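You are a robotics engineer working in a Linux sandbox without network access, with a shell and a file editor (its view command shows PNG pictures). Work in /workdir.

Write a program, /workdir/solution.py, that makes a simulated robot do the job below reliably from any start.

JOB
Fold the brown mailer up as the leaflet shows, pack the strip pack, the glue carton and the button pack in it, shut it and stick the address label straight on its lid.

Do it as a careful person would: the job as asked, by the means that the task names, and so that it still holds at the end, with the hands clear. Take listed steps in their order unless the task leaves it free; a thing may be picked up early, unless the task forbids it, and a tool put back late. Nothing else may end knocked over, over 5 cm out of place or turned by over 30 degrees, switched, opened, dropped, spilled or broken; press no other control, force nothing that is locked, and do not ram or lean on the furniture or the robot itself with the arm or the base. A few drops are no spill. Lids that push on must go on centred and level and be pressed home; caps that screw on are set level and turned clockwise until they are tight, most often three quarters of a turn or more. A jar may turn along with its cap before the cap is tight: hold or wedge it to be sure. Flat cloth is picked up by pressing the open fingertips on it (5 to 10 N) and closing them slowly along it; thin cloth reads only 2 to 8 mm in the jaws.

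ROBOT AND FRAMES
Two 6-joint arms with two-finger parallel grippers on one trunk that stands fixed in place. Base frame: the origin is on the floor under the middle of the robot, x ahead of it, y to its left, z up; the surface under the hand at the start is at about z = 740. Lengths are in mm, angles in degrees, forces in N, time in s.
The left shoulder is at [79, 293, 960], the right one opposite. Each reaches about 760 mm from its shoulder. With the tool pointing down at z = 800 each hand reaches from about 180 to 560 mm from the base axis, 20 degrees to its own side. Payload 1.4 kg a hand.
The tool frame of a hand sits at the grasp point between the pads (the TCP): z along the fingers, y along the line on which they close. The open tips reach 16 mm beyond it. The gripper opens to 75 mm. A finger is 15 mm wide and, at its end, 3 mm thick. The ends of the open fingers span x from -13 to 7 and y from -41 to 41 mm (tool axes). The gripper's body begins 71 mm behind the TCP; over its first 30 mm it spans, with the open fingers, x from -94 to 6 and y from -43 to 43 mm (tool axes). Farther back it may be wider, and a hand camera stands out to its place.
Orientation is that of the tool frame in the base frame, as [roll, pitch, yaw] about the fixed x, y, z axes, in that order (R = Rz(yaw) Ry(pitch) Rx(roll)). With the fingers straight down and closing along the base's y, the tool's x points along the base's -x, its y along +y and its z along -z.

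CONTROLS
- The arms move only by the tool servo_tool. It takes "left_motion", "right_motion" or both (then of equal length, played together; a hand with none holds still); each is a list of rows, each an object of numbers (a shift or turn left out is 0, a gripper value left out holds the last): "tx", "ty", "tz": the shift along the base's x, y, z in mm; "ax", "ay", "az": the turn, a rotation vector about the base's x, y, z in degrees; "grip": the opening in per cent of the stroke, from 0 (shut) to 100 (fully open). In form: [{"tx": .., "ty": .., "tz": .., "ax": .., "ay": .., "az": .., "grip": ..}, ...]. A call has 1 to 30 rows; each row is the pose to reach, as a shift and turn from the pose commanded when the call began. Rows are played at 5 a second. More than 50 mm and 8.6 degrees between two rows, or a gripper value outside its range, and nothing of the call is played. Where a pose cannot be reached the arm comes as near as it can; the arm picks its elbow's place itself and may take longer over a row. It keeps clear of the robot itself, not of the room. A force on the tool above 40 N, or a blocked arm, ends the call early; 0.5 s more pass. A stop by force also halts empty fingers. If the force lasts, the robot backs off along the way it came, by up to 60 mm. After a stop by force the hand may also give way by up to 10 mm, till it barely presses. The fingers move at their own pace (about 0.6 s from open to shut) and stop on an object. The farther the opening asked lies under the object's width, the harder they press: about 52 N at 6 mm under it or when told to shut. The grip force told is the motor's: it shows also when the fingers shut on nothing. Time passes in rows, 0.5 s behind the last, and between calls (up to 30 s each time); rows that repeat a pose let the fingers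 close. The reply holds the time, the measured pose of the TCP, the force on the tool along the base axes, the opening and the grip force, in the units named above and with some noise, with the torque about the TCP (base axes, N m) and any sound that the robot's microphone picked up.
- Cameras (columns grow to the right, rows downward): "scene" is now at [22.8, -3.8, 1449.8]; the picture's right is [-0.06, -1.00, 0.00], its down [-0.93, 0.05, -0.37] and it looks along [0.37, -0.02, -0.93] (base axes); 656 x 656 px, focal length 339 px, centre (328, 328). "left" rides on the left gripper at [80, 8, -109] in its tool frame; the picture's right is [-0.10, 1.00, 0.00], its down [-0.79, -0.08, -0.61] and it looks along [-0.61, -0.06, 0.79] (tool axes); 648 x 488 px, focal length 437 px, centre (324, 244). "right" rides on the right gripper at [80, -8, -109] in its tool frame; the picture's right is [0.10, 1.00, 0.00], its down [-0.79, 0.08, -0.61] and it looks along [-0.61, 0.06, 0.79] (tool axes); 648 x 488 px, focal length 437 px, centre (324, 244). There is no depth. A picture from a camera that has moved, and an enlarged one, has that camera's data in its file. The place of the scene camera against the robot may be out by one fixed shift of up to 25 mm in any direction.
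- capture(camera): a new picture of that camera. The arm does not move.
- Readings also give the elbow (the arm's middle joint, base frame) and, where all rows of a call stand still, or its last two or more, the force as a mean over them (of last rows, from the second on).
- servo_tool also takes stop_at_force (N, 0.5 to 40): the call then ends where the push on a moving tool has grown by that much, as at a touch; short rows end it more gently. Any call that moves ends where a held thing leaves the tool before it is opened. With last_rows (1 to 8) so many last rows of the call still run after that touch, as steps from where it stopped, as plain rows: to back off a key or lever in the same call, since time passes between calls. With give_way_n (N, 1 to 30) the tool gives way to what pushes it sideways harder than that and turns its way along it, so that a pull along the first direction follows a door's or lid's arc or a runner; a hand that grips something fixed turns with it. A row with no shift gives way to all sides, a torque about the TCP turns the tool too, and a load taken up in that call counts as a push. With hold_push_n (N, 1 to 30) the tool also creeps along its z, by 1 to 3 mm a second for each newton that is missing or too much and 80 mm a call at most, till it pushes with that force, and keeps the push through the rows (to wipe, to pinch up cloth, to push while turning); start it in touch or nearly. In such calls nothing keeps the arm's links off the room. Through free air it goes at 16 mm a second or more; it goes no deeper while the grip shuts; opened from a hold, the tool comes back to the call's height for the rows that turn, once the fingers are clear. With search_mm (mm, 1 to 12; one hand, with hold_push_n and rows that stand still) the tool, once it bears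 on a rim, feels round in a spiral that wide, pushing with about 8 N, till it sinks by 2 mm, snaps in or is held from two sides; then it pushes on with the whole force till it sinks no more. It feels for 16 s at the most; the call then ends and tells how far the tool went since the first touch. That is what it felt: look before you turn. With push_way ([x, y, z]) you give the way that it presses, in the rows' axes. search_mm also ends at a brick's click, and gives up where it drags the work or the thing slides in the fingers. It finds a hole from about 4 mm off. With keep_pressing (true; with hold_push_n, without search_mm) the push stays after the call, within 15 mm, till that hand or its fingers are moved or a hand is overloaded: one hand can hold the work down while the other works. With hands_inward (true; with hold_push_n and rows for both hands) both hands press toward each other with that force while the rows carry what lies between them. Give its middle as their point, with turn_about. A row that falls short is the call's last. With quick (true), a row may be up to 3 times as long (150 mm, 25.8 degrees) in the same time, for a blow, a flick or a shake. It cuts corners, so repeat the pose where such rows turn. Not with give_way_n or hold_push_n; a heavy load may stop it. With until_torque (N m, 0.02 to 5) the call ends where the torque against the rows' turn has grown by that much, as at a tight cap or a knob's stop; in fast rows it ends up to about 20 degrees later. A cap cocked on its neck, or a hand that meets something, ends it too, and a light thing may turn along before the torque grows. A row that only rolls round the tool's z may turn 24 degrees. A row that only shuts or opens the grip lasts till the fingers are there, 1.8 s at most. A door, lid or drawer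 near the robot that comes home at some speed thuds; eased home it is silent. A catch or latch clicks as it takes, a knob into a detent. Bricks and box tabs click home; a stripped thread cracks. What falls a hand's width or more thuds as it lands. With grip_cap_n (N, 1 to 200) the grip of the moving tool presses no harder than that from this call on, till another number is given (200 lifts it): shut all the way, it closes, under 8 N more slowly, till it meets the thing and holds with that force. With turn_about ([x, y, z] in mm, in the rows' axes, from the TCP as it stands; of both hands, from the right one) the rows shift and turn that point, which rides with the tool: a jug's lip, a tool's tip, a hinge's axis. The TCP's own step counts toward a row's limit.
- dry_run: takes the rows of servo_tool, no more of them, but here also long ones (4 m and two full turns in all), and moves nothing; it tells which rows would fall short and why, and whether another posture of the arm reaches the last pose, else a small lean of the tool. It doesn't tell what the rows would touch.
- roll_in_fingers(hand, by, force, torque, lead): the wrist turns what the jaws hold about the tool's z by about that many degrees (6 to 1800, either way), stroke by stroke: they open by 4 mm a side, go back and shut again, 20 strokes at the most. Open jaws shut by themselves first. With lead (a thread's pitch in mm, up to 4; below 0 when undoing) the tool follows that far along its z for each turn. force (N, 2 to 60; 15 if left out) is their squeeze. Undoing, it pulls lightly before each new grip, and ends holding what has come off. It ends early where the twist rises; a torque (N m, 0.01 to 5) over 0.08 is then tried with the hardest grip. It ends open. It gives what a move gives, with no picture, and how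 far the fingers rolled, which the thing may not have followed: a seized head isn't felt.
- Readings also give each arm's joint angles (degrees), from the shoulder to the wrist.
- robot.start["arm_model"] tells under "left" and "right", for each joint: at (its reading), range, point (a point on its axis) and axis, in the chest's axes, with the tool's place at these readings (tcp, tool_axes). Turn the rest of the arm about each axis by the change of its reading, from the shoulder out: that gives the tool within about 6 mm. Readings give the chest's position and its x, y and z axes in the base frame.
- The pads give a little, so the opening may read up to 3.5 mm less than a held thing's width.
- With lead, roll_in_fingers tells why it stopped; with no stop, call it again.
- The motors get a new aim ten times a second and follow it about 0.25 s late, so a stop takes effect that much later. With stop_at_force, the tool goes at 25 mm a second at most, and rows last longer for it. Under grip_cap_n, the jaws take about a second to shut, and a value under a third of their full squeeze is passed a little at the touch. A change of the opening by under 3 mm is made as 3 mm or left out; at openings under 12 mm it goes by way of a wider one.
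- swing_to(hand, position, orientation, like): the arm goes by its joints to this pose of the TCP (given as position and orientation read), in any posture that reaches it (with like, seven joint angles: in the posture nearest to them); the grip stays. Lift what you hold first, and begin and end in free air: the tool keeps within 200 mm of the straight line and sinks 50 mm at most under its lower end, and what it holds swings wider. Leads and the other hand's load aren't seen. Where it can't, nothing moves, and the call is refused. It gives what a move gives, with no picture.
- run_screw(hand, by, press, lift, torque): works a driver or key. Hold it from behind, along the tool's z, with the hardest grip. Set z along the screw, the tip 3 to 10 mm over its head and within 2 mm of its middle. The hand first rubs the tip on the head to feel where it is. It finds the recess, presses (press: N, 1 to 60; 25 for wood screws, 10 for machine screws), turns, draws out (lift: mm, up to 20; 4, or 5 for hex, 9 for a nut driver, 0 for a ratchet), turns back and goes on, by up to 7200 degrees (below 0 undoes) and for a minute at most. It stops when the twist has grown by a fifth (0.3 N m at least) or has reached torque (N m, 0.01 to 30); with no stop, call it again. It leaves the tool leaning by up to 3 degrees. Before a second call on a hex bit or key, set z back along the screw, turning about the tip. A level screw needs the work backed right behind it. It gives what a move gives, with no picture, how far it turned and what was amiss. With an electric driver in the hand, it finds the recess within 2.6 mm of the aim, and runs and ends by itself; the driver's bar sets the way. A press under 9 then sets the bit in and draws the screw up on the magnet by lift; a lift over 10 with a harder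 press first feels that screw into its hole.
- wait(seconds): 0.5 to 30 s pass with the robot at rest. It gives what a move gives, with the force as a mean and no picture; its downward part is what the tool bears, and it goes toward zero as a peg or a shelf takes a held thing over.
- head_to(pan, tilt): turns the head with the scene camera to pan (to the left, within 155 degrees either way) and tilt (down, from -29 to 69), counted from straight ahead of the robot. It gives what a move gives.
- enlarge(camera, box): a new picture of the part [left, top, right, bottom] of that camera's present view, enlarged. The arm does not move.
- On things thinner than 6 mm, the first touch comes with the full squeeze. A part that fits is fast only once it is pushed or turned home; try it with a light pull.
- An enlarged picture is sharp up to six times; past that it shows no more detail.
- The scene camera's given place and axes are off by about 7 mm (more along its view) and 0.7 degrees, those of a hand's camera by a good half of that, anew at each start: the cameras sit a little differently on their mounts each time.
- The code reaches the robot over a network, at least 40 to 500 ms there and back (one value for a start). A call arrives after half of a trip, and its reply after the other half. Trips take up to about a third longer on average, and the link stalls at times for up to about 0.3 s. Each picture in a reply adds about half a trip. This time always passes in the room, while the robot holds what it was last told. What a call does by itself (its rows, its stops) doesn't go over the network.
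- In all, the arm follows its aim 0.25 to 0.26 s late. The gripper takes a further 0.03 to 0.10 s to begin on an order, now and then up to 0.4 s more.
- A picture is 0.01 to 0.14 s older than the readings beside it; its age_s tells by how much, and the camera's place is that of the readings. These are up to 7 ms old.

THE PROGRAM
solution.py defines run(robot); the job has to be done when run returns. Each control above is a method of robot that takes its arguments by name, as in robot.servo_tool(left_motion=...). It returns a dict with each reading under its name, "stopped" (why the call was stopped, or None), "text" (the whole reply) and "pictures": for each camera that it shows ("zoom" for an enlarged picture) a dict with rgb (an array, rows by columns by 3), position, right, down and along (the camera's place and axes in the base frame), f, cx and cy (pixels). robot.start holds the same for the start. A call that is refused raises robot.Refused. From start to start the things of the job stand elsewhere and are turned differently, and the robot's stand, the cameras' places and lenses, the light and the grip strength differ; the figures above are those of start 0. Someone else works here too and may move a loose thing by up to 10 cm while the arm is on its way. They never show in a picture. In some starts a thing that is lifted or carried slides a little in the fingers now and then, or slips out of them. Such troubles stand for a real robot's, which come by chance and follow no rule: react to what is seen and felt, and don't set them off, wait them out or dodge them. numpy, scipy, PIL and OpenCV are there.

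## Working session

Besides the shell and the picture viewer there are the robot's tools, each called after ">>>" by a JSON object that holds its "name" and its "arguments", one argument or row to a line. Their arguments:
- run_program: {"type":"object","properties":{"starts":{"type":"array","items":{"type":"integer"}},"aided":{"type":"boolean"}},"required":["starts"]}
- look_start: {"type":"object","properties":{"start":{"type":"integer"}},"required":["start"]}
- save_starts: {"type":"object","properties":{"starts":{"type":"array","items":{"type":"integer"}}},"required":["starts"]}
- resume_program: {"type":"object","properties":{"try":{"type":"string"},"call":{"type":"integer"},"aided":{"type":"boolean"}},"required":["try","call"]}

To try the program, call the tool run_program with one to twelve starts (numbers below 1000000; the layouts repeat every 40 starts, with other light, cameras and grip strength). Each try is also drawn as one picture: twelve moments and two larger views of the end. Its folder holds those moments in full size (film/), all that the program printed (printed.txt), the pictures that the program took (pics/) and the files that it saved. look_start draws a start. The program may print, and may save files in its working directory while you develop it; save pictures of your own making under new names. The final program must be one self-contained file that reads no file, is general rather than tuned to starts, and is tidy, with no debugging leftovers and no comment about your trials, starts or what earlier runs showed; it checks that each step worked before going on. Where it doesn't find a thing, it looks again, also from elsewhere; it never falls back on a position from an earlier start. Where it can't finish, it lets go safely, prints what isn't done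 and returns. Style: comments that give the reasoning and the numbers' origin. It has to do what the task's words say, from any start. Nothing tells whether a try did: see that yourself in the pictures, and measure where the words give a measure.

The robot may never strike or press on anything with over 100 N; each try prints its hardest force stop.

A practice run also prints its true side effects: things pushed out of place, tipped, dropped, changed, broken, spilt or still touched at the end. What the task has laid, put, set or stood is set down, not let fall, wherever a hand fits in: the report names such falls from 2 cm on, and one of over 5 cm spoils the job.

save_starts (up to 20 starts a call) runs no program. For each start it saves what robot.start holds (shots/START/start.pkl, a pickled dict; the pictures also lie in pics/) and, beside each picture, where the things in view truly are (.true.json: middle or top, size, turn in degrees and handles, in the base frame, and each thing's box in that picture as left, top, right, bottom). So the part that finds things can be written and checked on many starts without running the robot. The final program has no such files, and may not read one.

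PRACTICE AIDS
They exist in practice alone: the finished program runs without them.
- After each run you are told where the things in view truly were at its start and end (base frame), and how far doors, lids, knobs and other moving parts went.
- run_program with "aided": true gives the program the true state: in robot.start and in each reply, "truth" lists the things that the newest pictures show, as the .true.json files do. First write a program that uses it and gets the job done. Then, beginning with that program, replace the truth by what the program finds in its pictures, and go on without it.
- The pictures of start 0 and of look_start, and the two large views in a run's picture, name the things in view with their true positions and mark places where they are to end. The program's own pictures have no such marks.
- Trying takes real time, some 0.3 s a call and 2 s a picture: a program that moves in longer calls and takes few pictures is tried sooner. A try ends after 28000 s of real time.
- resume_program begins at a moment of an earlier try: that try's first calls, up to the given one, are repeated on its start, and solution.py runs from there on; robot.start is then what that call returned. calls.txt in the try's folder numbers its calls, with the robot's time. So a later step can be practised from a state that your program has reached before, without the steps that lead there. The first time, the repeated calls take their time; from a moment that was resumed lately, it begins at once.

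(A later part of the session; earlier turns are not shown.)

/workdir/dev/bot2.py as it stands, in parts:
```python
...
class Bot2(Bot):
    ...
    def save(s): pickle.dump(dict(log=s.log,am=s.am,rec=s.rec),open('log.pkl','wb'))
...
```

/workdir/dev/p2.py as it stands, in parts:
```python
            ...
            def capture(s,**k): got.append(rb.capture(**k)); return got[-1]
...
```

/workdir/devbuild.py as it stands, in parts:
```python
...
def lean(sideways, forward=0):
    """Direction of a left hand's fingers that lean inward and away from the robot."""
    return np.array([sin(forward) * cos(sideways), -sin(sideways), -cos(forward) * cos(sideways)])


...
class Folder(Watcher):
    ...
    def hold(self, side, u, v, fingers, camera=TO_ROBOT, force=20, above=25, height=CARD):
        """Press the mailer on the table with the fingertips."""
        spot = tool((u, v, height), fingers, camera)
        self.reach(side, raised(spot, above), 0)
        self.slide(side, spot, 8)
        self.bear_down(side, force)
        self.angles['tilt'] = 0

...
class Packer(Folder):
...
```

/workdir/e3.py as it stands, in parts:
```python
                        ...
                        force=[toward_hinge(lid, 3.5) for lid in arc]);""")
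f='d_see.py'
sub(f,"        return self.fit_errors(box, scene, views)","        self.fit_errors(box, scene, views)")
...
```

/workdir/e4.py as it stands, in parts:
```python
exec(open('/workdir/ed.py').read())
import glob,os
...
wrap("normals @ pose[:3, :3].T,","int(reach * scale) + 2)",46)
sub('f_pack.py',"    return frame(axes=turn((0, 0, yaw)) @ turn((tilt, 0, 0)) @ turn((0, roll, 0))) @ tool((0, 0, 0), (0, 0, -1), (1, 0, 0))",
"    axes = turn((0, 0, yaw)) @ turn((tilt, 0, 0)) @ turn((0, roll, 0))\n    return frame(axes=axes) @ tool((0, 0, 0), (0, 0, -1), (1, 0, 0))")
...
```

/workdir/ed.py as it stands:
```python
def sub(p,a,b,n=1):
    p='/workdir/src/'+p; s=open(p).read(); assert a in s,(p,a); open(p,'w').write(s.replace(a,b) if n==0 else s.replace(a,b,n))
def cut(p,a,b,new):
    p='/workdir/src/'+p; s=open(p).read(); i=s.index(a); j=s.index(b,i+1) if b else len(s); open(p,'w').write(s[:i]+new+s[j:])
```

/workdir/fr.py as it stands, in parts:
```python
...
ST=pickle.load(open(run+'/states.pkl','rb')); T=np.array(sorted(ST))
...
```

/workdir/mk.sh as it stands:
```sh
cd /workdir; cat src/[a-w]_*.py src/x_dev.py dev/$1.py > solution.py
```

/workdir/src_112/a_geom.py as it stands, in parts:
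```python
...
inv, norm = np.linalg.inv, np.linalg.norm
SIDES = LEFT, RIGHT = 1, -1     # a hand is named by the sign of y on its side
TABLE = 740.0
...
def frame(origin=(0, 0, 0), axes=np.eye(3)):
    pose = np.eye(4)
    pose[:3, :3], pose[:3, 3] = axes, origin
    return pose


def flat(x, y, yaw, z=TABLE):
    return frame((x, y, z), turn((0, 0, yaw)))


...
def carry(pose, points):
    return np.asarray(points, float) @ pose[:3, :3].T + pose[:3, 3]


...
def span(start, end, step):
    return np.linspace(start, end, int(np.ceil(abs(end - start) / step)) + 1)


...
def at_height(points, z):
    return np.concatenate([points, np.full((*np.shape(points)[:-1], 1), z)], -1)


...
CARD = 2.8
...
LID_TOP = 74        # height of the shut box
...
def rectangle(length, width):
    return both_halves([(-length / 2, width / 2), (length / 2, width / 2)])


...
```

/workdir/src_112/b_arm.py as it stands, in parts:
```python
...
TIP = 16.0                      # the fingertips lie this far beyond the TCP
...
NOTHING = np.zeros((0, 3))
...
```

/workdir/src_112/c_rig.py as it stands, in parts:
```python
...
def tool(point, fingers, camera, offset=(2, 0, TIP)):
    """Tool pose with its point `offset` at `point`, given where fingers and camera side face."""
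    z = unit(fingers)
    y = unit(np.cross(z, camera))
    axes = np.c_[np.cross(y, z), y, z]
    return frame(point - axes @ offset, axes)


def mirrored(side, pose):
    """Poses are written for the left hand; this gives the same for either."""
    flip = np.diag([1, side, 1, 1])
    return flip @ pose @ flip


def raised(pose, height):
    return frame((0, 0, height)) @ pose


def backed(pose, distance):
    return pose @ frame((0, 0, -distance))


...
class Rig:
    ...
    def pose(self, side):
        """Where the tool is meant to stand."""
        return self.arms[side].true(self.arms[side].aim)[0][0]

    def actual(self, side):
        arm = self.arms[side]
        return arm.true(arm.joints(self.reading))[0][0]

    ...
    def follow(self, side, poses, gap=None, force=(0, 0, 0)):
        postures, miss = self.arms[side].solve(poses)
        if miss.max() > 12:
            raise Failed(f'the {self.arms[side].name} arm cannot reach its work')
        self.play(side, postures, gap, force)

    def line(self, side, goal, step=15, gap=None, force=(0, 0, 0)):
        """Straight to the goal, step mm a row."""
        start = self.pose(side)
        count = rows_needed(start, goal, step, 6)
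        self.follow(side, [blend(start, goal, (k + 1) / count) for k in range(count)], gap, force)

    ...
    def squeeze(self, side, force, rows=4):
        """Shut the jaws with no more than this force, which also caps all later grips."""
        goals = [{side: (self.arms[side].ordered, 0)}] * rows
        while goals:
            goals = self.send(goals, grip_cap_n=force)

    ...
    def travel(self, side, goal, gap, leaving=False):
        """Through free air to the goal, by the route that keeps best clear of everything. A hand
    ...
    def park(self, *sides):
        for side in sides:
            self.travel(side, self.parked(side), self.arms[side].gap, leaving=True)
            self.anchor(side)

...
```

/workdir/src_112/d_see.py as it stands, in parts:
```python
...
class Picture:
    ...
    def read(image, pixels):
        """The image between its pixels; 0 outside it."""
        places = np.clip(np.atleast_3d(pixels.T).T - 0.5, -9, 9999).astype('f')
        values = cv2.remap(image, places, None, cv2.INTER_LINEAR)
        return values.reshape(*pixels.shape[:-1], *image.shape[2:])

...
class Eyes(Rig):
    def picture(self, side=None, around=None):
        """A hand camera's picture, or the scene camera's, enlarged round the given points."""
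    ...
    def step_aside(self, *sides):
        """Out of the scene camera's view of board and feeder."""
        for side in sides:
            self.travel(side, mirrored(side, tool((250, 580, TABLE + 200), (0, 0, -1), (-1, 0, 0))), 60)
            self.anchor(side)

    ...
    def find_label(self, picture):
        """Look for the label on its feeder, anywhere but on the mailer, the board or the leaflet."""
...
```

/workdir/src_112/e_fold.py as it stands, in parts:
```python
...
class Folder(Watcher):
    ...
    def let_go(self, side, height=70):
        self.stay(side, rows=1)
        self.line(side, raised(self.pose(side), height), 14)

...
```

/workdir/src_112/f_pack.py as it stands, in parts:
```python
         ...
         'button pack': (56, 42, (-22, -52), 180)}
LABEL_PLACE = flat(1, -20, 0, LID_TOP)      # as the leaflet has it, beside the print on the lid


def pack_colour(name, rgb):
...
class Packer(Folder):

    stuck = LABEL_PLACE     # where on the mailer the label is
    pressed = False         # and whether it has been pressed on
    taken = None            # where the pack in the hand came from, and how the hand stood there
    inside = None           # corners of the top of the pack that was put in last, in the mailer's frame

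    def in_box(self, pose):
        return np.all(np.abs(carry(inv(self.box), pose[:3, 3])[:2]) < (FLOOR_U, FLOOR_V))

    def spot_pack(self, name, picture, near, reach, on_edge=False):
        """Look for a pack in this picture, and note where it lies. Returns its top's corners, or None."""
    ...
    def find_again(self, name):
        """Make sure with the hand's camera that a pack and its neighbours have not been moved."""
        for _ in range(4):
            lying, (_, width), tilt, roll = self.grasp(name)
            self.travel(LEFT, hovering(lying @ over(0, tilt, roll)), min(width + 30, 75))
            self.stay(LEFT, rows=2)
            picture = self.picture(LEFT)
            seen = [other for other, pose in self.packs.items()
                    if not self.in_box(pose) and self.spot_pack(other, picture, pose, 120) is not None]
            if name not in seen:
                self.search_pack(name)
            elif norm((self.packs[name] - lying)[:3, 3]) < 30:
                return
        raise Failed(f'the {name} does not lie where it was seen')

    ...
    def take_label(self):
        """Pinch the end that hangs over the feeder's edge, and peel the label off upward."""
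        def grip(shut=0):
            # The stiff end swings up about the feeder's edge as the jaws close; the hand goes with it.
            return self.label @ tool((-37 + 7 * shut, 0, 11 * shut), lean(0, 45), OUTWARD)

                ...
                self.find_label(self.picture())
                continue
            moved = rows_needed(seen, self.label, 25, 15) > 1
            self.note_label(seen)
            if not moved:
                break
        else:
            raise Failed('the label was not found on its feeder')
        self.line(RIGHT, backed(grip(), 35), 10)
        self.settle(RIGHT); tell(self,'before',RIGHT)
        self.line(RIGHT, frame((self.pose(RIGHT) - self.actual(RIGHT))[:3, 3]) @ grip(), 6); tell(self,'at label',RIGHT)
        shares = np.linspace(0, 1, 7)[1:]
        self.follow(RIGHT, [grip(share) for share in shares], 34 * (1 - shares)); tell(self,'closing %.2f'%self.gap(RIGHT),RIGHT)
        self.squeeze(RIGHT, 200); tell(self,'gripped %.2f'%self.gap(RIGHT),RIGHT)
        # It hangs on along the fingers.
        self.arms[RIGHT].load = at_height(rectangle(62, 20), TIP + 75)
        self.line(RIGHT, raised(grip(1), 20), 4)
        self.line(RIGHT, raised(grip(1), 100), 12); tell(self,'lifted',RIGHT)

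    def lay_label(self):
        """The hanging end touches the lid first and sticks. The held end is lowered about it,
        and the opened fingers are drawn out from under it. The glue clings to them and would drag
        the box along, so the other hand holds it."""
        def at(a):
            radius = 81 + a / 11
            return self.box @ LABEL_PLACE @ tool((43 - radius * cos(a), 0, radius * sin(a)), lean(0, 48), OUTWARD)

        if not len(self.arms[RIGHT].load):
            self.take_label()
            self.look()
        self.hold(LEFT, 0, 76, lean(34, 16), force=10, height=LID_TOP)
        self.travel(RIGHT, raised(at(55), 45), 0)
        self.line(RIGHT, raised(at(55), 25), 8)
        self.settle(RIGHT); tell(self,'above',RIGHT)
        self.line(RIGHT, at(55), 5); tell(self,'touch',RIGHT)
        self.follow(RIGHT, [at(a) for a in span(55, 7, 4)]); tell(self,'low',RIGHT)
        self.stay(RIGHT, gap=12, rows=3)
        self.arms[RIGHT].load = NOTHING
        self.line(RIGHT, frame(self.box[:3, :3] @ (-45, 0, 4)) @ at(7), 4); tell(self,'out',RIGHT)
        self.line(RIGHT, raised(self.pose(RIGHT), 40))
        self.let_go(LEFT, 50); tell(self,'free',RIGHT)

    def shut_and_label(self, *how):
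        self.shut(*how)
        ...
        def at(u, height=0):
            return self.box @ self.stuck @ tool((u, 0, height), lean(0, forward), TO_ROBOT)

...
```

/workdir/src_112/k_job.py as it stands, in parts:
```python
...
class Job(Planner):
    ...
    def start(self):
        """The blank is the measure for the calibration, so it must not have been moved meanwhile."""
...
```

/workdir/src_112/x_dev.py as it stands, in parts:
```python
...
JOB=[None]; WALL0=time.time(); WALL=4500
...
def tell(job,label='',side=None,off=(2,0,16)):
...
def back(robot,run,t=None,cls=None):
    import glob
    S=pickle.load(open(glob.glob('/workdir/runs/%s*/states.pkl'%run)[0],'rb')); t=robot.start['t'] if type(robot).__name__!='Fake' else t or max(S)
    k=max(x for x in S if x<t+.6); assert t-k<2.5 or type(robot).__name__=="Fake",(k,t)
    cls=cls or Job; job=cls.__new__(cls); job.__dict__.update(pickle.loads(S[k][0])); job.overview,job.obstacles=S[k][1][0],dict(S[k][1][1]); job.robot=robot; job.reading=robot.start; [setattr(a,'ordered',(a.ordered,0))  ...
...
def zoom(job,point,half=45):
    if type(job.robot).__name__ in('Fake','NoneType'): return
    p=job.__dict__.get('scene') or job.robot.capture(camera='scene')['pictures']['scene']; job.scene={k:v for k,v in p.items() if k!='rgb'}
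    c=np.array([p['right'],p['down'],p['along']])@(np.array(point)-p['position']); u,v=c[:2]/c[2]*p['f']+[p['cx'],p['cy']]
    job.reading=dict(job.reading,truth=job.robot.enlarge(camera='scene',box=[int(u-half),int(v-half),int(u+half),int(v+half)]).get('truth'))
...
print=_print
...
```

```bash
cd /workdir && python3 - <<'EOF'
exec(open('/workdir/ed.py').read())
sub('d_see.py', "            self.travel(side, mirrored(side, tool((250, 580, TABLE + 200), (0, 0, -1), (-1, 0, 0))), 60)\n",
"""            aside = mirrored(side, tool((250, 580, TABLE + 200), (0, 0, -1), (-1, 0, 0)))
            self.travel(side, aside, 0 if len(self.arms[side].load) else 60)
""")
sub('f_pack.py', "LABEL_PLACE = flat(1, -20, 0, LID_TOP)      # as the leaflet has it, beside the print on the lid\n",
"""LABEL_PLACE = flat(1, -20, 0, LID_TOP)      # as the leaflet has it, beside the print on the lid
LABEL_END = at_height(rectangle(62, 20), TIP + 75)      # its free end, as it hangs on along the fingers
""")
sub('f_pack.py', "    stuck = LABEL_PLACE     # where on the mailer the label is\n",
"""    laid = 0                # how often the hand has tried to lay the label on
    stuck = LABEL_PLACE     # where on the mailer the label is
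""")
sub('f_pack.py', """        for _ in range(4):
            self.travel(RIGHT, raised(backed(grip(), 50), 45), 34)
""", """        if self.laid:
            # If it is not on the feeder either, it has clung to the finger and is pinched again.
            self.arms[RIGHT].load = LABEL_END
            self.step_aside(RIGHT)
            if not self.find_label(self.picture()):
                return
            self.arms[RIGHT].load = NOTHING
        for _ in range(4):
            self.travel(RIGHT, raised(backed(grip(), 50), 45), 34)
""")
sub('f_pack.py', """        self.line(RIGHT, backed(grip(), 35), 10)
""", """        # Close to the shoulder the hand comes to rest up to 10 mm off: the jaws leave room for that.
        self.line(RIGHT, backed(grip(), 35), 10, gap=46)
""")
sub('f_pack.py', """        shares = np.linspace(0, 1, 7)[1:]
""", """        shares = np.linspace(0, 1, 7)
""")
sub('f_pack.py', """        # It hangs on along the fingers.
        self.arms[RIGHT].load = at_height(rectangle(62, 20), TIP + 75)
""", """        self.arms[RIGHT].load = LABEL_END
""")
sub('f_pack.py', """        self.line(RIGHT, raised(self.pose(RIGHT), 40))
        self.let_go(LEFT, 50)""", """        self.line(RIGHT, raised(self.pose(RIGHT), 40))
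        self.squeeze(RIGHT, 200)
        self.laid += 1
        self.let_go(LEFT, 50)""")
EOF
cat > dev/q2.py <<'EOF'
def trial(robot):
    job=Job(robot); JOB[0]=job; job.start(); job.park(*SIDES)
    blank=job.box; job.look=lambda *a: None
    job.box=flat(413,-22,18,CARD-LID_TOP)
    def shot(what=''):
        r=robot.capture(camera='right'); t=[t for t in r.get('truth') or [] if t['name']=='address label']
        t=t and t[0]; tip=carry(job.actual(RIGHT),(0,0,TIP))
        print('%.0f'%job.reading['t'],what,'tip',tip.round(),'label',t and (t['centre'],t['yaw'],t.get('tilt')), t and (job.actual(RIGHT)[:3,:3].T@(np.array(t['centre'])-tip)).round())
        return t and abs(t['centre'][2]-tip[2])<45 and norm(t['centre']-tip)<60
    for h in (45,32,22,12,0):
        globals()['LABEL_PLACE']=flat(1,-20,0,LID_TOP+h)
        job.take_label(); shot('taken'); job.lay_label()
        if not shot('laid %d'%h): break
        job.park(*SIDES)
    job.park(*SIDES); zoom(job,carry(job.box,(0,-20,LID_TOP)),60)
EOF
sh mk.sh q2
```

```text
(no output)
```

>>> {"name": "run_program", "arguments": {
  "starts": [28,26],
  "aided": true
}}

```text
start 28: the program ran to its end; ended at 204 s after 93 calls; force stops 0; side effects: ml label is still touched; picture: runs/115_start28/film.png
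truly, at the start (base frame, mm): brown mailer middle [346.0, 84.0, 741.0], turned -72.0 degrees; strip pack middle [448.0, 555.0, 757.0], turned -54.0 degrees; brown mailer inside top [350.0, 86.0, 743.0], turned -72.0 degrees; glue carton middle [387.0, 511.0, 757.0], turned -54.0 degrees; button pack middle [326.0, 467.0, 757.0], turned -54.0 degrees; address label middle [415.0, -237.0, 815.0], turned -94.0 degrees; brown mailer front wall middle [249.0, 53.0, 741.0], turned to 0.0 degrees (shut 90.0, open 0.0); order picking board middle [387.0, 511.0, 744.0], turned -54.0 degrees; brown mailer right front ear middle [291.0, -75.0, 741.0], turned to -0.0 degrees (shut 90.0, open 0.0); brown mailer left inner wall middle [278.0, 298.0, 741.0], turned to 0.0 degrees (shut 90.0, open 0.0); brown mailer left front ear middle [208.0, 182.0, 741.0], turned to -0.0 degrees (shut 90.0, open 0.0); brown mailer left wall top middle [290.0, 260.0, 741.0], turned to 0.0 degrees (shut 90.0, open 0.0); brown mailer right outer wall middle [391.0, -54.0, 741.0], turned to 0.0 degrees (shut 90.0, open 0.0); brown mailer left outer wall middle [302.0, 222.0, 741.0], turned to 0.0 degrees (shut 90.0, open 0.0); brown mailer left back ear middle [402.0, 244.0, 741.0], turned to 0.0 degrees (shut 90.0, open 0.0); brown mailer back wall middle [445.0, 116.0, 741.0], turned to -0.0 degrees (shut 90.0, open 0.0)
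truly, at the end (base frame, mm): brown mailer middle [346.0, 84.0, 741.0], turned -72.0 degrees; strip pack middle [448.0, 555.0, 757.0], turned -54.0 degrees; brown mailer inside top [350.0, 86.0, 743.0], turned -72.0 degrees; glue carton middle [387.0, 511.0, 757.0], turned -54.0 degrees; button pack middle [326.0, 467.0, 757.0], turned -54.0 degrees; address label middle [403.0, -239.0, 900.0], turned -94.0 degrees; label feeder middle [448.0, -239.0, 777.0], turned -94.0 degrees; brown mailer right inner wall middle [415.0, -129.0, 741.0], turned to 0.0 degrees (shut 90.0, open 0.0); brown mailer left inner wall middle [278.0, 298.0, 741.0], turned to 0.0 degrees (shut 90.0, open 0.0); order picking board middle [387.0, 511.0, 744.0], turned -54.0 degrees; brown mailer right wall top middle [403.0, -92.0, 741.0], turned to 0.0 degrees (shut 90.0, open 0.0); brown mailer left wall top middle [290.0, 260.0, 741.0], turned to 0.0 degrees (shut 90.0, open 0.0); brown mailer right front ear middle [291.0, -75.0, 741.0], turned to -0.0 degrees (shut 90.0, open 0.0); brown mailer right outer wall middle [391.0, -54.0, 741.0], turned to 0.0 degrees (shut 90.0, open 0.0); brown mailer left back ear middle [402.0, 244.0, 741.0], turned to 0.0 degrees (shut 90.0, open 0.0); brown mailer left outer wall middle [302.0, 222.0, 741.0], turned to 0.0 degrees (shut 90.0, open 0.0)
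truly, parts that move: brown mailer front wall turns from 90 (shut) to 0 (open) degrees: 0 at the start, 0 to 0 on the way, 0 at the end; brown mailer right front ear turns from 90 (shut) to 0 (open) degrees: -0 at the start, -0 to -0 on the way, -0 at the end; brown mailer left inner wall turns from 90 (shut) to 0 (open) degrees: 0 at the start, 0 to 0 on the way, 0 at the end; brown mailer left front ear turns from 90 (shut) to 0 (open) degrees: -0 at the start, -0 to -0 on the way, -0 at the end; brown mailer left wall top turns from 90 (shut) to 0 (open) degrees: 0 at the start, 0 to 0 on the way, 0 at the end; brown mailer right outer wall turns from 90 (shut) to 0 (open) degrees: 0 at the start, 0 to 0 on the way, 0 at the end; brown mailer left outer wall turns from 90 (shut) to 0 (open) degrees: 0 at the start, 0 to 0 on the way, 0 at the end; brown mailer left back ear turns from 90 (shut) to 0 (open) degrees: 0 at the start, 0 to 0 on the way, 0 at the end
204 taken tip [ 387. -240.  929.] label ([404.0, -239.0, 901.0], -94.0, 51) [ 2. -8. 32.]
FAILED Failed('the left arm cannot reach its work') [2579, 2003, 1242, 1237, 611]
cpu 62 mem 211

start 26: the program ran to its end; ended at 204 s after 94 calls; force stops 0; side effects: ml label is still touched; picture: runs/115_start26/film.png
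truly, at the start (base frame, mm): brown mailer middle [402.0, -27.0, 741.0], turned -82.0 degrees; strip pack middle [499.0, 483.0, 757.0], turned -48.0 degrees; brown mailer inside top [406.0, -26.0, 743.0], turned -82.0 degrees; glue carton middle [443.0, 433.0, 757.0], turned -48.0 degrees; button pack middle [387.0, 383.0, 757.0], turned -48.0 degrees; address label middle [453.0, -378.0, 815.0], turned -56.0 degrees; label feeder middle [480.0, -359.0, 777.0], turned -56.0 degrees; brown mailer right inner wall middle [434.0, -249.0, 741.0], turned to 0.0 degrees (shut 90.0, open 0.0); brown mailer right front ear middle [321.0, -175.0, 741.0], turned to -0.0 degrees (shut 90.0, open 0.0); brown mailer right wall top middle [429.0, -210.0, 741.0], turned to 0.0 degrees (shut 90.0, open 0.0); brown mailer right outer wall middle [423.0, -170.0, 741.0], turned to 0.0 degrees (shut 90.0, open 0.0); order picking board middle [443.0, 433.0, 744.0], turned -48.0 degrees; brown mailer right back ear middle [522.0, -146.0, 741.0], turned to 0.0 degrees (shut 90.0, open 0.0); brown mailer front wall middle [301.0, -41.0, 741.0], turned to 0.0 degrees (shut 90.0, open 0.0)
truly, at the end (base frame, mm): brown mailer middle [402.0, -27.0, 741.0], turned -82.0 degrees; strip pack middle [499.0, 483.0, 757.0], turned -48.0 degrees; brown mailer inside top [406.0, -26.0, 743.0], turned -82.0 degrees; glue carton middle [443.0, 433.0, 757.0], turned -48.0 degrees; button pack middle [387.0, 383.0, 757.0], turned -48.0 degrees; address label middle [448.0, -379.0, 892.0], turned -56.0 degrees; label feeder middle [480.0, -359.0, 777.0], turned -56.0 degrees; order picking board middle [443.0, 433.0, 744.0], turned -48.0 degrees; brown mailer right inner wall middle [434.0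, -249.0, 741.0], turned to 0.0 degrees (shut 90.0, open 0.0); brown mailer right wall top middle [429.0, -210.0, 741.0], turned to 0.0 degrees (shut 90.0, open 0.0); brown mailer left inner wall middle [371.0, 195.0, 741.0], turned to 0.0 degrees (shut 90.0, open 0.0); brown mailer right outer wall middle [423.0, -170.0, 741.0], turned to 0.0 degrees (shut 90.0, open 0.0); brown mailer right front ear middle [321.0, -175.0, 741.0], turned to -0.0 degrees (shut 90.0, open 0.0); brown mailer left wall top middle [376.0, 156.0, 741.0], turned to 0.0 degrees (shut 90.0, open 0.0); brown mailer right back ear middle [522.0, -146.0, 741.0], turned to 0.0 degrees (shut 90.0, open 0.0); brown mailer left outer wall middle [382.0, 117.0, 741.0], turned to 0.0 degrees (shut 90.0, open 0.0)
truly, parts that move: brown mailer right inner wall turns from 90 (shut) to 0 (open) degrees: 0 at the start, 0 to 0 on the way, 0 at the end; brown mailer right front ear turns from 90 (shut) to 0 (open) degrees: -0 at the start, -0 to -0 on the way, -0 at the end; brown mailer right wall top turns from 90 (shut) to 0 (open) degrees: 0 at the start, 0 to 0 on the way, 0 at the end; brown mailer right outer wall turns from 90 (shut) to 0 (open) degrees: 0 at the start, 0 to 0 on the way, 0 at the end; brown mailer right back ear turns from 90 (shut) to 0 (open) degrees: 0 at the start, 0 to 0 on the way, 0 at the end; brown mailer front wall turns from 90 (shut) to 0 (open) degrees: 0 at the start, 0 to 0 on the way, 0 at the end; brown mailer left lid wing turns from 90 (shut) to 0 (open) degrees: 0 at the start, 0 to 0 on the way, 0 at the end; brown mailer left back ear turns from 90 (shut) to 0 (open) degrees: 0 at the start, 0 to 0 on the way, 0 at the end
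204 taken tip [ 429. -394.  923.] label ([448.0, -380.0, 892.0], -56.0, 51) [ 1. -6. 39.]
FAILED Failed('the left arm cannot reach its work') [2579, 2003, 1242, 1237, 611]
cpu 65 mem 210
```

```bash
cd /workdir && python3 - <<'EOF'
s=open('dev/q2.py').read()
s=s.replace("    def shot(what","    job.hold=lambda *a,**k: Packer.hold(job,LEFT,-10,110,lean(10,0),force=10,height=LID_TOP)\n    def shot(what")
open('dev/q2.py','w').write(s)
EOF
sh mk.sh q2; cp solution.py devbuild.py; cat > chk.py <<'EOF'
import sys; sys.argv=['',sys.argv[1]]
exec(open('fr.py').read().split('calls=')[0])
from sol import *
st=ST[T[-1]]; job=Job.__new__(Job); job.__dict__.update(pickle.loads(st[0])); job.overview,job.obstacles=st[1][0],dict(st[1][1])
def play(side,postures,gap=None,force=(0,0,0)):
    a=job.arms[side]; a.aim=np.array(postures[-1]); a.gap=a.gap if gap is None else np.ravel(gap)[-1]
job.play=play; job.actual=job.pose; job.squeeze=lambda *a:None; job.robot=None; job.anchor=lambda s:None
job.hold=lambda *a,**k: Packer.hold(job,LEFT,-10,110,lean(10,0),force=10,height=LID_TOP)
for h in (45,0):
    S.__dict__['LABEL_PLACE']=Packer.lay_label.__globals__['LABEL_PLACE']=flat(1,-20,0,LID_TOP+h)
    job.arms[RIGHT].load=LABEL_END
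    job.lay_label(); job.park(*SIDES); job.arms[RIGHT].load=LABEL_END; job.step_aside(RIGHT); print('ok',h)
EOF
python3 chk.py 115_start28; python3 chk.py 115_start26
```

```text
Traceback (most recent call last):
  File "/workdir/chk.py", line 12, in <module>
    job.lay_label(); job.park(*SIDES); job.arms[RIGHT].load=LABEL_END; job.step_aside(RIGHT); print('ok',h)
    ~~~~~~~~~~~~~^^
  File "/workdir/devbuild.py", line 2003, in lay_label
    self.hold(LEFT, 0, 76, lean(34, 16), force=10, height=LID_TOP)
    ~~~~~~~~~^^^^^^^^^^^^^^^^^^^^^^^^^^^^^^^^^^^^^^^^^^^^^^^^^^^^^
  File "/workdir/chk.py", line 8, in <lambda>
    job.hold=lambda *a,**k: Packer.hold(job,LEFT,-10,110,lean(10,0),force=10,height=LID_TOP)
                            ~~~~~~~~~~~^^^^^^^^^^^^^^^^^^^^^^^^^^^^^^^^^^^^^^^^^^^^^^^^^^^^^
  File "/workdir/devbuild.py", line 1242, in hold
    self.reach(side, raised(spot, above), 0)
    ~~~~~~~~~~^^^^^^^^^^^^^^^^^^^^^^^^^^^^^^
  File "/workdir/devbuild.py", line 1237, in reach
    self.travel(side, self.on_box(side, goal), gap)
    ~~~~~~~~~~~^^^^^^^^^^^^^^^^^^^^^^^^^^^^^^^^^^^^
  File "/workdir/devbuild.py", line 611, in travel
    raise Failed(f'the {arm.name} arm cannot reach its work')
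sol.Failed: the left arm cannot reach its work
Traceback (most recent call last):
  File "/workdir/chk.py", line 12, in <module>
    job.lay_label(); job.park(*SIDES); job.arms[RIGHT].load=LABEL_END; job.step_aside(RIGHT); print('ok',h)
    ~~~~~~~~~~~~~^^
  File "/workdir/devbuild.py", line 2003, in lay_label
    self.hold(LEFT, 0, 76, lean(34, 16), force=10, height=LID_TOP)
    ~~~~~~~~~^^^^^^^^^^^^^^^^^^^^^^^^^^^^^^^^^^^^^^^^^^^^^^^^^^^^^
  File "/workdir/chk.py", line 8, in <lambda>
    job.hold=lambda *a,**k: Packer.hold(job,LEFT,-10,110,lean(10,0),force=10,height=LID_TOP)
                            ~~~~~~~~~~~^^^^^^^^^^^^^^^^^^^^^^^^^^^^^^^^^^^^^^^^^^^^^^^^^^^^^
  File "/workdir/devbuild.py", line 1242, in hold
    self.reach(side, raised(spot, above), 0)
    ~~~~~~~~~~^^^^^^^^^^^^^^^^^^^^^^^^^^^^^^
  File "/workdir/devbuild.py", line 1237, in reach
    self.travel(side, self.on_box(side, goal), gap)
    ~~~~~~~~~~~^^^^^^^^^^^^^^^^^^^^^^^^^^^^^^^^^^^^
  File "/workdir/devbuild.py", line 611, in travel
    raise Failed(f'the {arm.name} arm cannot reach its work')
sol.Failed: the left arm cannot reach its work
```

```bash
cd /workdir && grep -n "^def flat" -A3 src/a_geom.py; sed -i 's/flat(413,-22,18,CARD-LID_TOP)/flat(413,-22,18,TABLE+CARD-LID_TOP)/; /job.hold=lambda/d' dev/q2.py; sed -i 's/^job.hold=.*/job.box=flat(413,-22,18,TABLE+CARD-LID_TOP)/' chk.py; python3 chk.py 115_start28; python3 chk.py 115_start26; sh mk.sh q2
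```

```text
48:def flat(x, y, yaw, z=TABLE):
49-    return frame((x, y, z), turn((0, 0, yaw)))
50-
51-
ok 45
ok 0
ok 45
ok 0
```

>>> {"name": "run_program", "arguments": {
  "starts": [28,26],
  "aided": true
}}

```text
start 28: the program ran to its end; ended at 391 s after 178 calls; force stops 0; side effects: none; picture: runs/116_start28/film.png
truly, at the start (base frame, mm): brown mailer middle [346.0, 84.0, 741.0], turned -72.0 degrees; strip pack middle [448.0, 555.0, 757.0], turned -54.0 degrees; brown mailer inside top [350.0, 86.0, 743.0], turned -72.0 degrees; glue carton middle [387.0, 511.0, 757.0], turned -54.0 degrees; button pack middle [326.0, 467.0, 757.0], turned -54.0 degrees; address label middle [415.0, -237.0, 815.0], turned -94.0 degrees; brown mailer front wall middle [249.0, 53.0, 741.0], turned to 0.0 degrees (shut 90.0, open 0.0); order picking board middle [387.0, 511.0, 744.0], turned -54.0 degrees; brown mailer right front ear middle [291.0, -75.0, 741.0], turned to -0.0 degrees (shut 90.0, open 0.0); brown mailer left inner wall middle [278.0, 298.0, 741.0], turned to 0.0 degrees (shut 90.0, open 0.0); brown mailer left front ear middle [208.0, 182.0, 741.0], turned to -0.0 degrees (shut 90.0, open 0.0); brown mailer left wall top middle [290.0, 260.0, 741.0], turned to 0.0 degrees (shut 90.0, open 0.0); brown mailer right outer wall middle [391.0, -54.0, 741.0], turned to 0.0 degrees (shut 90.0, open 0.0); brown mailer left outer wall middle [302.0, 222.0, 741.0], turned to 0.0 degrees (shut 90.0, open 0.0); brown mailer left back ear middle [402.0, 244.0, 741.0], turned to 0.0 degrees (shut 90.0, open 0.0); brown mailer back wall middle [445.0, 116.0, 741.0], turned to -0.0 degrees (shut 90.0, open 0.0)
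truly, at the end (base frame, mm): brown mailer middle [348.0, 82.0, 741.0], turned -72.0 degrees; strip pack middle [448.0, 555.0, 757.0], turned -54.0 degrees; brown mailer inside top [352.0, 83.0, 743.0], turned -72.0 degrees; glue carton middle [387.0, 511.0, 757.0], turned -54.0 degrees; button pack middle [326.0, 467.0, 757.0], turned -54.0 degrees; address label middle [413.0, -44.0, 744.0], turned -71.0 degrees; brown mailer left inner wall middle [280.0, 295.0, 742.0], turned to -0.0 degrees (shut 90.0, open 0.0); order picking board middle [387.0, 511.0, 744.0], turned -54.0 degrees; brown mailer left wall top middle [292.0, 258.0, 742.0], turned to -0.0 degrees (shut 90.0, open 0.0); label feeder middle [448.0, -240.0, 777.0], turned -94.0 degrees; brown mailer left back ear middle [404.0, 242.0, 742.0], turned to 0.0 degrees (shut 90.0, open 0.0); brown mailer left outer wall middle [304.0, 220.0, 742.0], turned to 0.0 degrees (shut 90.0, open 0.0); brown mailer left lid wing middle [505.0, 263.0, 742.0], turned to 0.0 degrees (shut 90.0, open 0.0); brown mailer left front ear middle [210.0, 180.0, 742.0], turned to -0.0 degrees (shut 90.0, open 0.0); brown mailer right inner wall middle [417.0, -131.0, 742.0], turned to -0.2 degrees (shut 90.0, open 0.0); brown mailer right wall top middle [405.0, -94.0, 742.0], turned to -0.3 degrees (shut 90.0, open 0.0)
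truly, parts that move: brown mailer front wall turns from 90 (shut) to 0 (open) degrees: 0 at the start, 0 to 0 on the way, 0 at the end; brown mailer right front ear turns from 90 (shut) to 0 (open) degrees: -0 at the start, -0 to -0 on the way, 0 at the end; brown mailer left inner wall turns from 90 (shut) to 0 (open) degrees: 0 at the start, 0 to 0 on the way, -0 at the end; brown mailer left front ear turns from 90 (shut) to 0 (open) degrees: -0 at the start, -0 to -0 on the way, -0 at the end; brown mailer left wall top turns from 90 (shut) to 0 (open) degrees: 0 at the start, 0 to 0 on the way, -0 at the end; brown mailer right outer wall turns from 90 (shut) to 0 (open) degrees: 0 at the start, 0 to 0.3 on the way, 0.3 at the end; brown mailer left outer wall turns from 90 (shut) to 0 (open) degrees: 0 at the start, 0 to 0 on the way, 0 at the end; brown mailer left back ear turns from 90 (shut) to 0 (open) degrees: 0 at the start, 0 to 0 on the way, 0 at the end
201 taken tip [ 387. -240.  930.] label ([406.0, -238.0, 899.0], -94.0, 51) [ 3. -9. 35.]
228 laid 45 tip [342. -70. 842.] label ([363.0, -58.0, 813.0], -71.0, 50) [ 5. -5. 37.]
240 taken tip [ 251. -581.  937.] label ([255.0, -577.0, 898.0], 1.0, 90) [-4.  4. 39.]
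276 laid 32 tip [344. -69. 832.] label ([366.0, -57.0, 803.0], -71.0, 49) [ 5. -6. 37.]
290 taken tip [ 252. -581.  938.] label ([257.0, -578.0, 899.0], 1.0, 90) [-5.  3. 39.]
327 laid 22 tip [341. -70. 817.] label ([365.0, -58.0, 788.0], -71.0, 50) [ 4. -4. 39.]
342 taken tip [ 252. -580.  937.] label ([257.0, -577.0, 897.0], 1.0, 90) [-5.  4. 40.]
378 laid 12 tip [343. -69. 810.] label ([413.0, -44.0, 744.0], -71.0, 1) [ 3.  1. 99.]
cpu 67 mem 259

start 26: the program ran to its end; ended at 382 s after 177 calls; force stops 0; side effects: none; picture: runs/116_start26/film.png
truly, at the start (base frame, mm): brown mailer middle [402.0, -27.0, 741.0], turned -82.0 degrees; strip pack middle [499.0, 483.0, 757.0], turned -48.0 degrees; brown mailer inside top [406.0, -26.0, 743.0], turned -82.0 degrees; glue carton middle [443.0, 433.0, 757.0], turned -48.0 degrees; button pack middle [387.0, 383.0, 757.0], turned -48.0 degrees; address label middle [453.0, -378.0, 815.0], turned -56.0 degrees; label feeder middle [480.0, -359.0, 777.0], turned -56.0 degrees; brown mailer right inner wall middle [434.0, -249.0, 741.0], turned to 0.0 degrees (shut 90.0, open 0.0); brown mailer right front ear middle [321.0, -175.0, 741.0], turned to -0.0 degrees (shut 90.0, open 0.0); brown mailer right wall top middle [429.0, -210.0, 741.0], turned to 0.0 degrees (shut 90.0, open 0.0); brown mailer right outer wall middle [423.0, -170.0, 741.0], turned to 0.0 degrees (shut 90.0, open 0.0); order picking board middle [443.0, 433.0, 744.0], turned -48.0 degrees; brown mailer right back ear middle [522.0, -146.0, 741.0], turned to 0.0 degrees (shut 90.0, open 0.0); brown mailer front wall middle [301.0, -41.0, 741.0], turned to 0.0 degrees (shut 90.0, open 0.0)
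truly, at the end (base frame, mm): brown mailer middle [403.0, -29.0, 741.0], turned -82.0 degrees; strip pack middle [499.0, 483.0, 757.0], turned -48.0 degrees; brown mailer inside top [407.0, -28.0, 743.0], turned -82.0 degrees; glue carton middle [443.0, 433.0, 757.0], turned -48.0 degrees; button pack middle [387.0, 383.0, 757.0], turned -48.0 degrees; address label middle [405.0, -35.0, 743.0], turned -54.0 degrees; label feeder middle [480.0, -360.0, 777.0], turned -56.0 degrees; order picking board middle [443.0, 433.0, 744.0], turned -48.0 degrees; brown mailer right inner wall middle [436.0, -250.0, 742.0], turned to -0.0 degrees (shut 90.0, open 0.0); brown mailer left inner wall middle [371.0, 193.0, 742.0], turned to -0.0 degrees (shut 90.0, open 0.0); brown mailer right wall top middle [430.0, -211.0, 742.0], turned to 0.0 degrees (shut 90.0, open 0.0); brown mailer right front ear middle [322.0, -177.0, 742.0], turned to -0.0 degrees (shut 90.0, open 0.0); brown mailer right outer wall middle [424.0, -172.0, 742.0], turned to 0.0 degrees (shut 90.0, open 0.0); brown mailer left wall top middle [377.0, 154.0, 742.0], turned to -0.0 degrees (shut 90.0, open 0.0); brown mailer left outer wall middle [382.0, 115.0, 742.0], turned to 0.0 degrees (shut 90.0, open 0.0); brown mailer left front ear middle [283.0, 90.0, 742.0], turned to 0.0 degrees (shut 90.0, open 0.0)
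truly, parts that move: brown mailer right inner wall turns from 90 (shut) to 0 (open) degrees: 0 at the start, 0 to 0 on the way, -0 at the end; brown mailer right front ear turns from 90 (shut) to 0 (open) degrees: -0 at the start, -0 to -0 on the way, -0 at the end; brown mailer right wall top turns from 90 (shut) to 0 (open) degrees: 0 at the start, 0 to 0 on the way, 0 at the end; brown mailer right outer wall turns from 90 (shut) to 0 (open) degrees: 0 at the start, 0 to 0 on the way, 0 at the end; brown mailer right back ear turns from 90 (shut) to 0 (open) degrees: 0 at the start, 0 to 0 on the way, 0 at the end; brown mailer front wall turns from 90 (shut) to 0 (open) degrees: 0 at the start, 0 to 0 on the way, 0 at the end; brown mailer left lid wing turns from 90 (shut) to 0 (open) degrees: 0 at the start, 0 to 0 on the way, 0 at the end; brown mailer left back ear turns from 90 (shut) to 0 (open) degrees: 0 at the start, 0 to 0 on the way, 0 at the end
197 taken tip [ 428. -396.  923.] label ([449.0, -382.0, 890.0], -57.0, 52) [ 0. -6. 41.]
226 laid 45 tip [343. -69. 844.] label ([339.0, -63.0, 801.0], 15.0, 90) [  7. -33.  27.]
239 taken tip [ 251. -581.  938.] label ([247.0, -616.0, 905.0], 86.0, 92) [  4. -35.  33.]
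275 laid 32 tip [343. -68. 831.] label ([349.0, -52.0, 795.0], 18.0, 84) [ 13. -19.  32.]
287 taken tip [ 251. -581.  938.] label ([249.0, -605.0, 899.0], 92.0, 91) [  2. -24.  39.]
323 laid 22 tip [344. -67. 821.] label ([355.0, -76.0, 791.0], 17.0, 108) [-12. -17.  26.]
336 taken tip [ 253. -580.  937.] label ([243.0, -588.0, 895.0], 5.0, 96) [10. -8. 42.]
372 laid 12 tip [343. -69. 810.] label ([405.0, -35.0, 743.0], -54.0, 0) [14. -3. 96.]
cpu 66 mem 262
```

```bash
cd /workdir && python3 - <<'EOF'
exec(open('/workdir/ed.py').read())
sub('f_pack.py', """        self.follow(RIGHT, [at(a) for a in span(55, 7, 4)]); tell(self,'low',RIGHT)
""", """        # It holds only where it lies flat, and for that the fingertips must come within 20 mm of the lid.
        self.follow(RIGHT, [at(a) for a in span(55, 0, 4)]); tell(self,'low',RIGHT)
""")
sub('f_pack.py', "frame(self.box[:3, :3] @ (-45, 0, 4)) @ at(7), 4)", "frame(self.box[:3, :3] @ (-45, 0, 14)) @ at(0), 4)")
EOF
cat > dev/q3.py <<'EOF'
H=-10
def trial(robot):
    job=back(robot,'116_start28'); job.look=lambda *a: None
    def shot(what=''):
        r=robot.capture(camera='right'); t=[t for t in r.get('truth') or [] if t['name']=='address label']
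        t=t and t[0]; tip=carry(job.actual(RIGHT),(0,0,TIP))
        print('%.0f'%job.reading['t'],what,'tip',tip.round(),'label',t and (t['centre'],t['size'],t['yaw'],t.get('tilt')))
    globals()['LABEL_PLACE']=flat(1,-20,0,LID_TOP+H)
    stay=job.stay
    def stay2(side,gap=None,**k):
        if gap==12: shot('low')
        stay(side,gap,**k)
    job.stay=stay2
    job.lay_label(); shot('laid')
EOF
sh mk.sh q3; awk '$2>195 && $2<205' runs/116_start28/calls.txt; awk '$2>192 && $2<200' runs/116_start26/calls.txt
```

```text
88 195.9 s servo_tool
89 197.3 s servo_tool
90 199.2 s servo_tool
91 201.2 s servo_tool
92 201.3 s capture
91 192.2 s servo_tool
92 193.6 s servo_tool
93 195.4 s servo_tool
94 197.4 s servo_tool
95 197.4 s capture
```

>>> {"name": "resume_program", "arguments": {
  "try": "116_start28",
  "call": 91,
  "aided": true
}}

```text
start 28: the program ran to its end; ended at 230 s after 16 calls; force stops 0; side effects: none; picture: runs/117_start28/film.png
truly, at the start (base frame, mm): brown mailer middle [346.0, 84.0, 741.0], turned -72.0 degrees; strip pack middle [448.0, 555.0, 757.0], turned -54.0 degrees; brown mailer inside top [350.0, 86.0, 743.0], turned -72.0 degrees; glue carton middle [387.0, 511.0, 757.0], turned -54.0 degrees; button pack middle [326.0, 467.0, 757.0], turned -54.0 degrees; address label middle [415.0, -237.0, 815.0], turned -94.0 degrees; brown mailer front wall middle [249.0, 53.0, 741.0], turned to 0.0 degrees (shut 90.0, open 0.0); order picking board middle [387.0, 511.0, 744.0], turned -54.0 degrees; brown mailer right front ear middle [291.0, -75.0, 741.0], turned to -0.0 degrees (shut 90.0, open 0.0); brown mailer left inner wall middle [278.0, 298.0, 741.0], turned to 0.0 degrees (shut 90.0, open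 0.0); brown mailer left front ear middle [208.0, 182.0, 741.0], turned to -0.0 degrees (shut 90.0, open 0.0); brown mailer left wall top middle [290.0, 260.0, 741.0], turned to 0.0 degrees (shut 90.0, open 0.0); brown mailer right outer wall middle [391.0, -54.0, 741.0], turned to 0.0 degrees (shut 90.0, open 0.0); brown mailer left outer wall middle [302.0, 222.0, 741.0], turned to 0.0 degrees (shut 90.0, open 0.0); brown mailer left back ear middle [402.0, 244.0, 741.0], turned to 0.0 degrees (shut 90.0, open 0.0); brown mailer back wall middle [445.0, 116.0, 741.0], turned to -0.0 degrees (shut 90.0, open 0.0)
truly, at the end (base frame, mm): brown mailer middle [349.0, 83.0, 741.0], turned -72.0 degrees; strip pack middle [448.0, 555.0, 757.0], turned -54.0 degrees; brown mailer inside top [353.0, 84.0, 743.0], turned -72.0 degrees; glue carton middle [387.0, 511.0, 757.0], turned -54.0 degrees; button pack middle [326.0, 467.0, 757.0], turned -54.0 degrees; address label middle [427.0, -35.0, 743.0], turned -72.0 degrees; brown mailer right front ear middle [294.0, -77.0, 742.0], turned to 0.0 degrees (shut 90.0, open 0.0); brown mailer right outer wall middle [394.0, -55.0, 742.0], turned to 0.0 degrees (shut 90.0, open 0.0); brown mailer right wall top middle [407.0, -93.0, 742.0], turned to 0.2 degrees (shut 90.0, open 0.0); brown mailer back wall middle [447.0, 115.0, 742.0], turned to 0.0 degrees (shut 90.0, open 0.0); brown mailer right inner wall middle [419.0, -130.0, 742.0], turned to -0.0 degrees (shut 90.0, open 0.0); brown mailer right back ear middle [488.0, -14.0, 742.0], turned to 0.0 degrees (shut 90.0, open 0.0); brown mailer front wall middle [251.0, 51.0, 742.0], turned to 0.0 degrees (shut 90.0, open 0.0); brown mailer left outer wall middle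 [303.0, 220.0, 742.0], turned to 0.0 degrees (shut 90.0, open 0.0); brown mailer left back ear middle [403.0, 243.0, 742.0], turned to 0.0 degrees (shut 90.0, open 0.0); brown mailer lid middle [543.0, 147.0, 742.0], turned to -0.0 degrees (shut 90.0, open 0.0)
truly, parts that move: brown mailer front wall turns from 90 (shut) to 0 (open) degrees: 0 at the start, 0 to 0 on the way, 0 at the end; brown mailer right front ear turns from 90 (shut) to 0 (open) degrees: -0 at the start, -0 to -0 on the way, 0 at the end; brown mailer left inner wall turns from 90 (shut) to 0 (open) degrees: 0 at the start, 0 to 0 on the way, 0 at the end; brown mailer left front ear turns from 90 (shut) to 0 (open) degrees: -0 at the start, -0 to -0 on the way, -0 at the end; brown mailer left wall top turns from 90 (shut) to 0 (open) degrees: 0 at the start, 0 to 0 on the way, 0 at the end; brown mailer right outer wall turns from 90 (shut) to 0 (open) degrees: 0 at the start, 0 to 0 on the way, 0 at the end; brown mailer left outer wall turns from 90 (shut) to 0 (open) degrees: 0 at the start, 0 to 0 on the way, 0 at the end; brown mailer left back ear turns from 90 (shut) to 0 (open) degrees: 0 at the start, 0 to 0 on the way, 0 at the end
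220 low tip [397. -49. 753.] label ([430.0, -34.0, 753.0], [62.0, 100.0, 0.0], -72.0, 0)
230 laid tip [340. -73. 785.] label ([427.0, -35.0, 743.0], [62.0, 100.0, 0.0], -72.0, 0)
cpu 2 mem 167
```

```bash
cd /workdir && python3 -c "
from PIL import Image, ImageDraw
import glob,os
z=sorted(glob.glob('runs/117_start28/pics/*.png'),key=lambda p:int(os.path.basename(p).split('_')[0]))[-2:]
sheet=Image.new('RGB',(2*648,488))
for i,p in enumerate(z):
    im=Image.open(p).convert('RGB'); sheet.paste(im,(i*648,0))
sheet.save('q3.png')
"; python3 - <<'EOF'
exec(open('/workdir/ed.py').read())
sub('f_pack.py', "span(55, 0, 4)", "span(55, 2, 4)")
sub('f_pack.py', "frame(self.box[:3, :3] @ (-45, 0, 14)) @ at(0), 4)", "frame(self.box[:3, :3] @ (-45, 0, 11)) @ at(2), 4)")
EOF
sed -i 's/^H=.*/H=20/; s/116_start28/116_start26/' dev/q3.py; sh mk.sh q3
```

```text
(no output)
```

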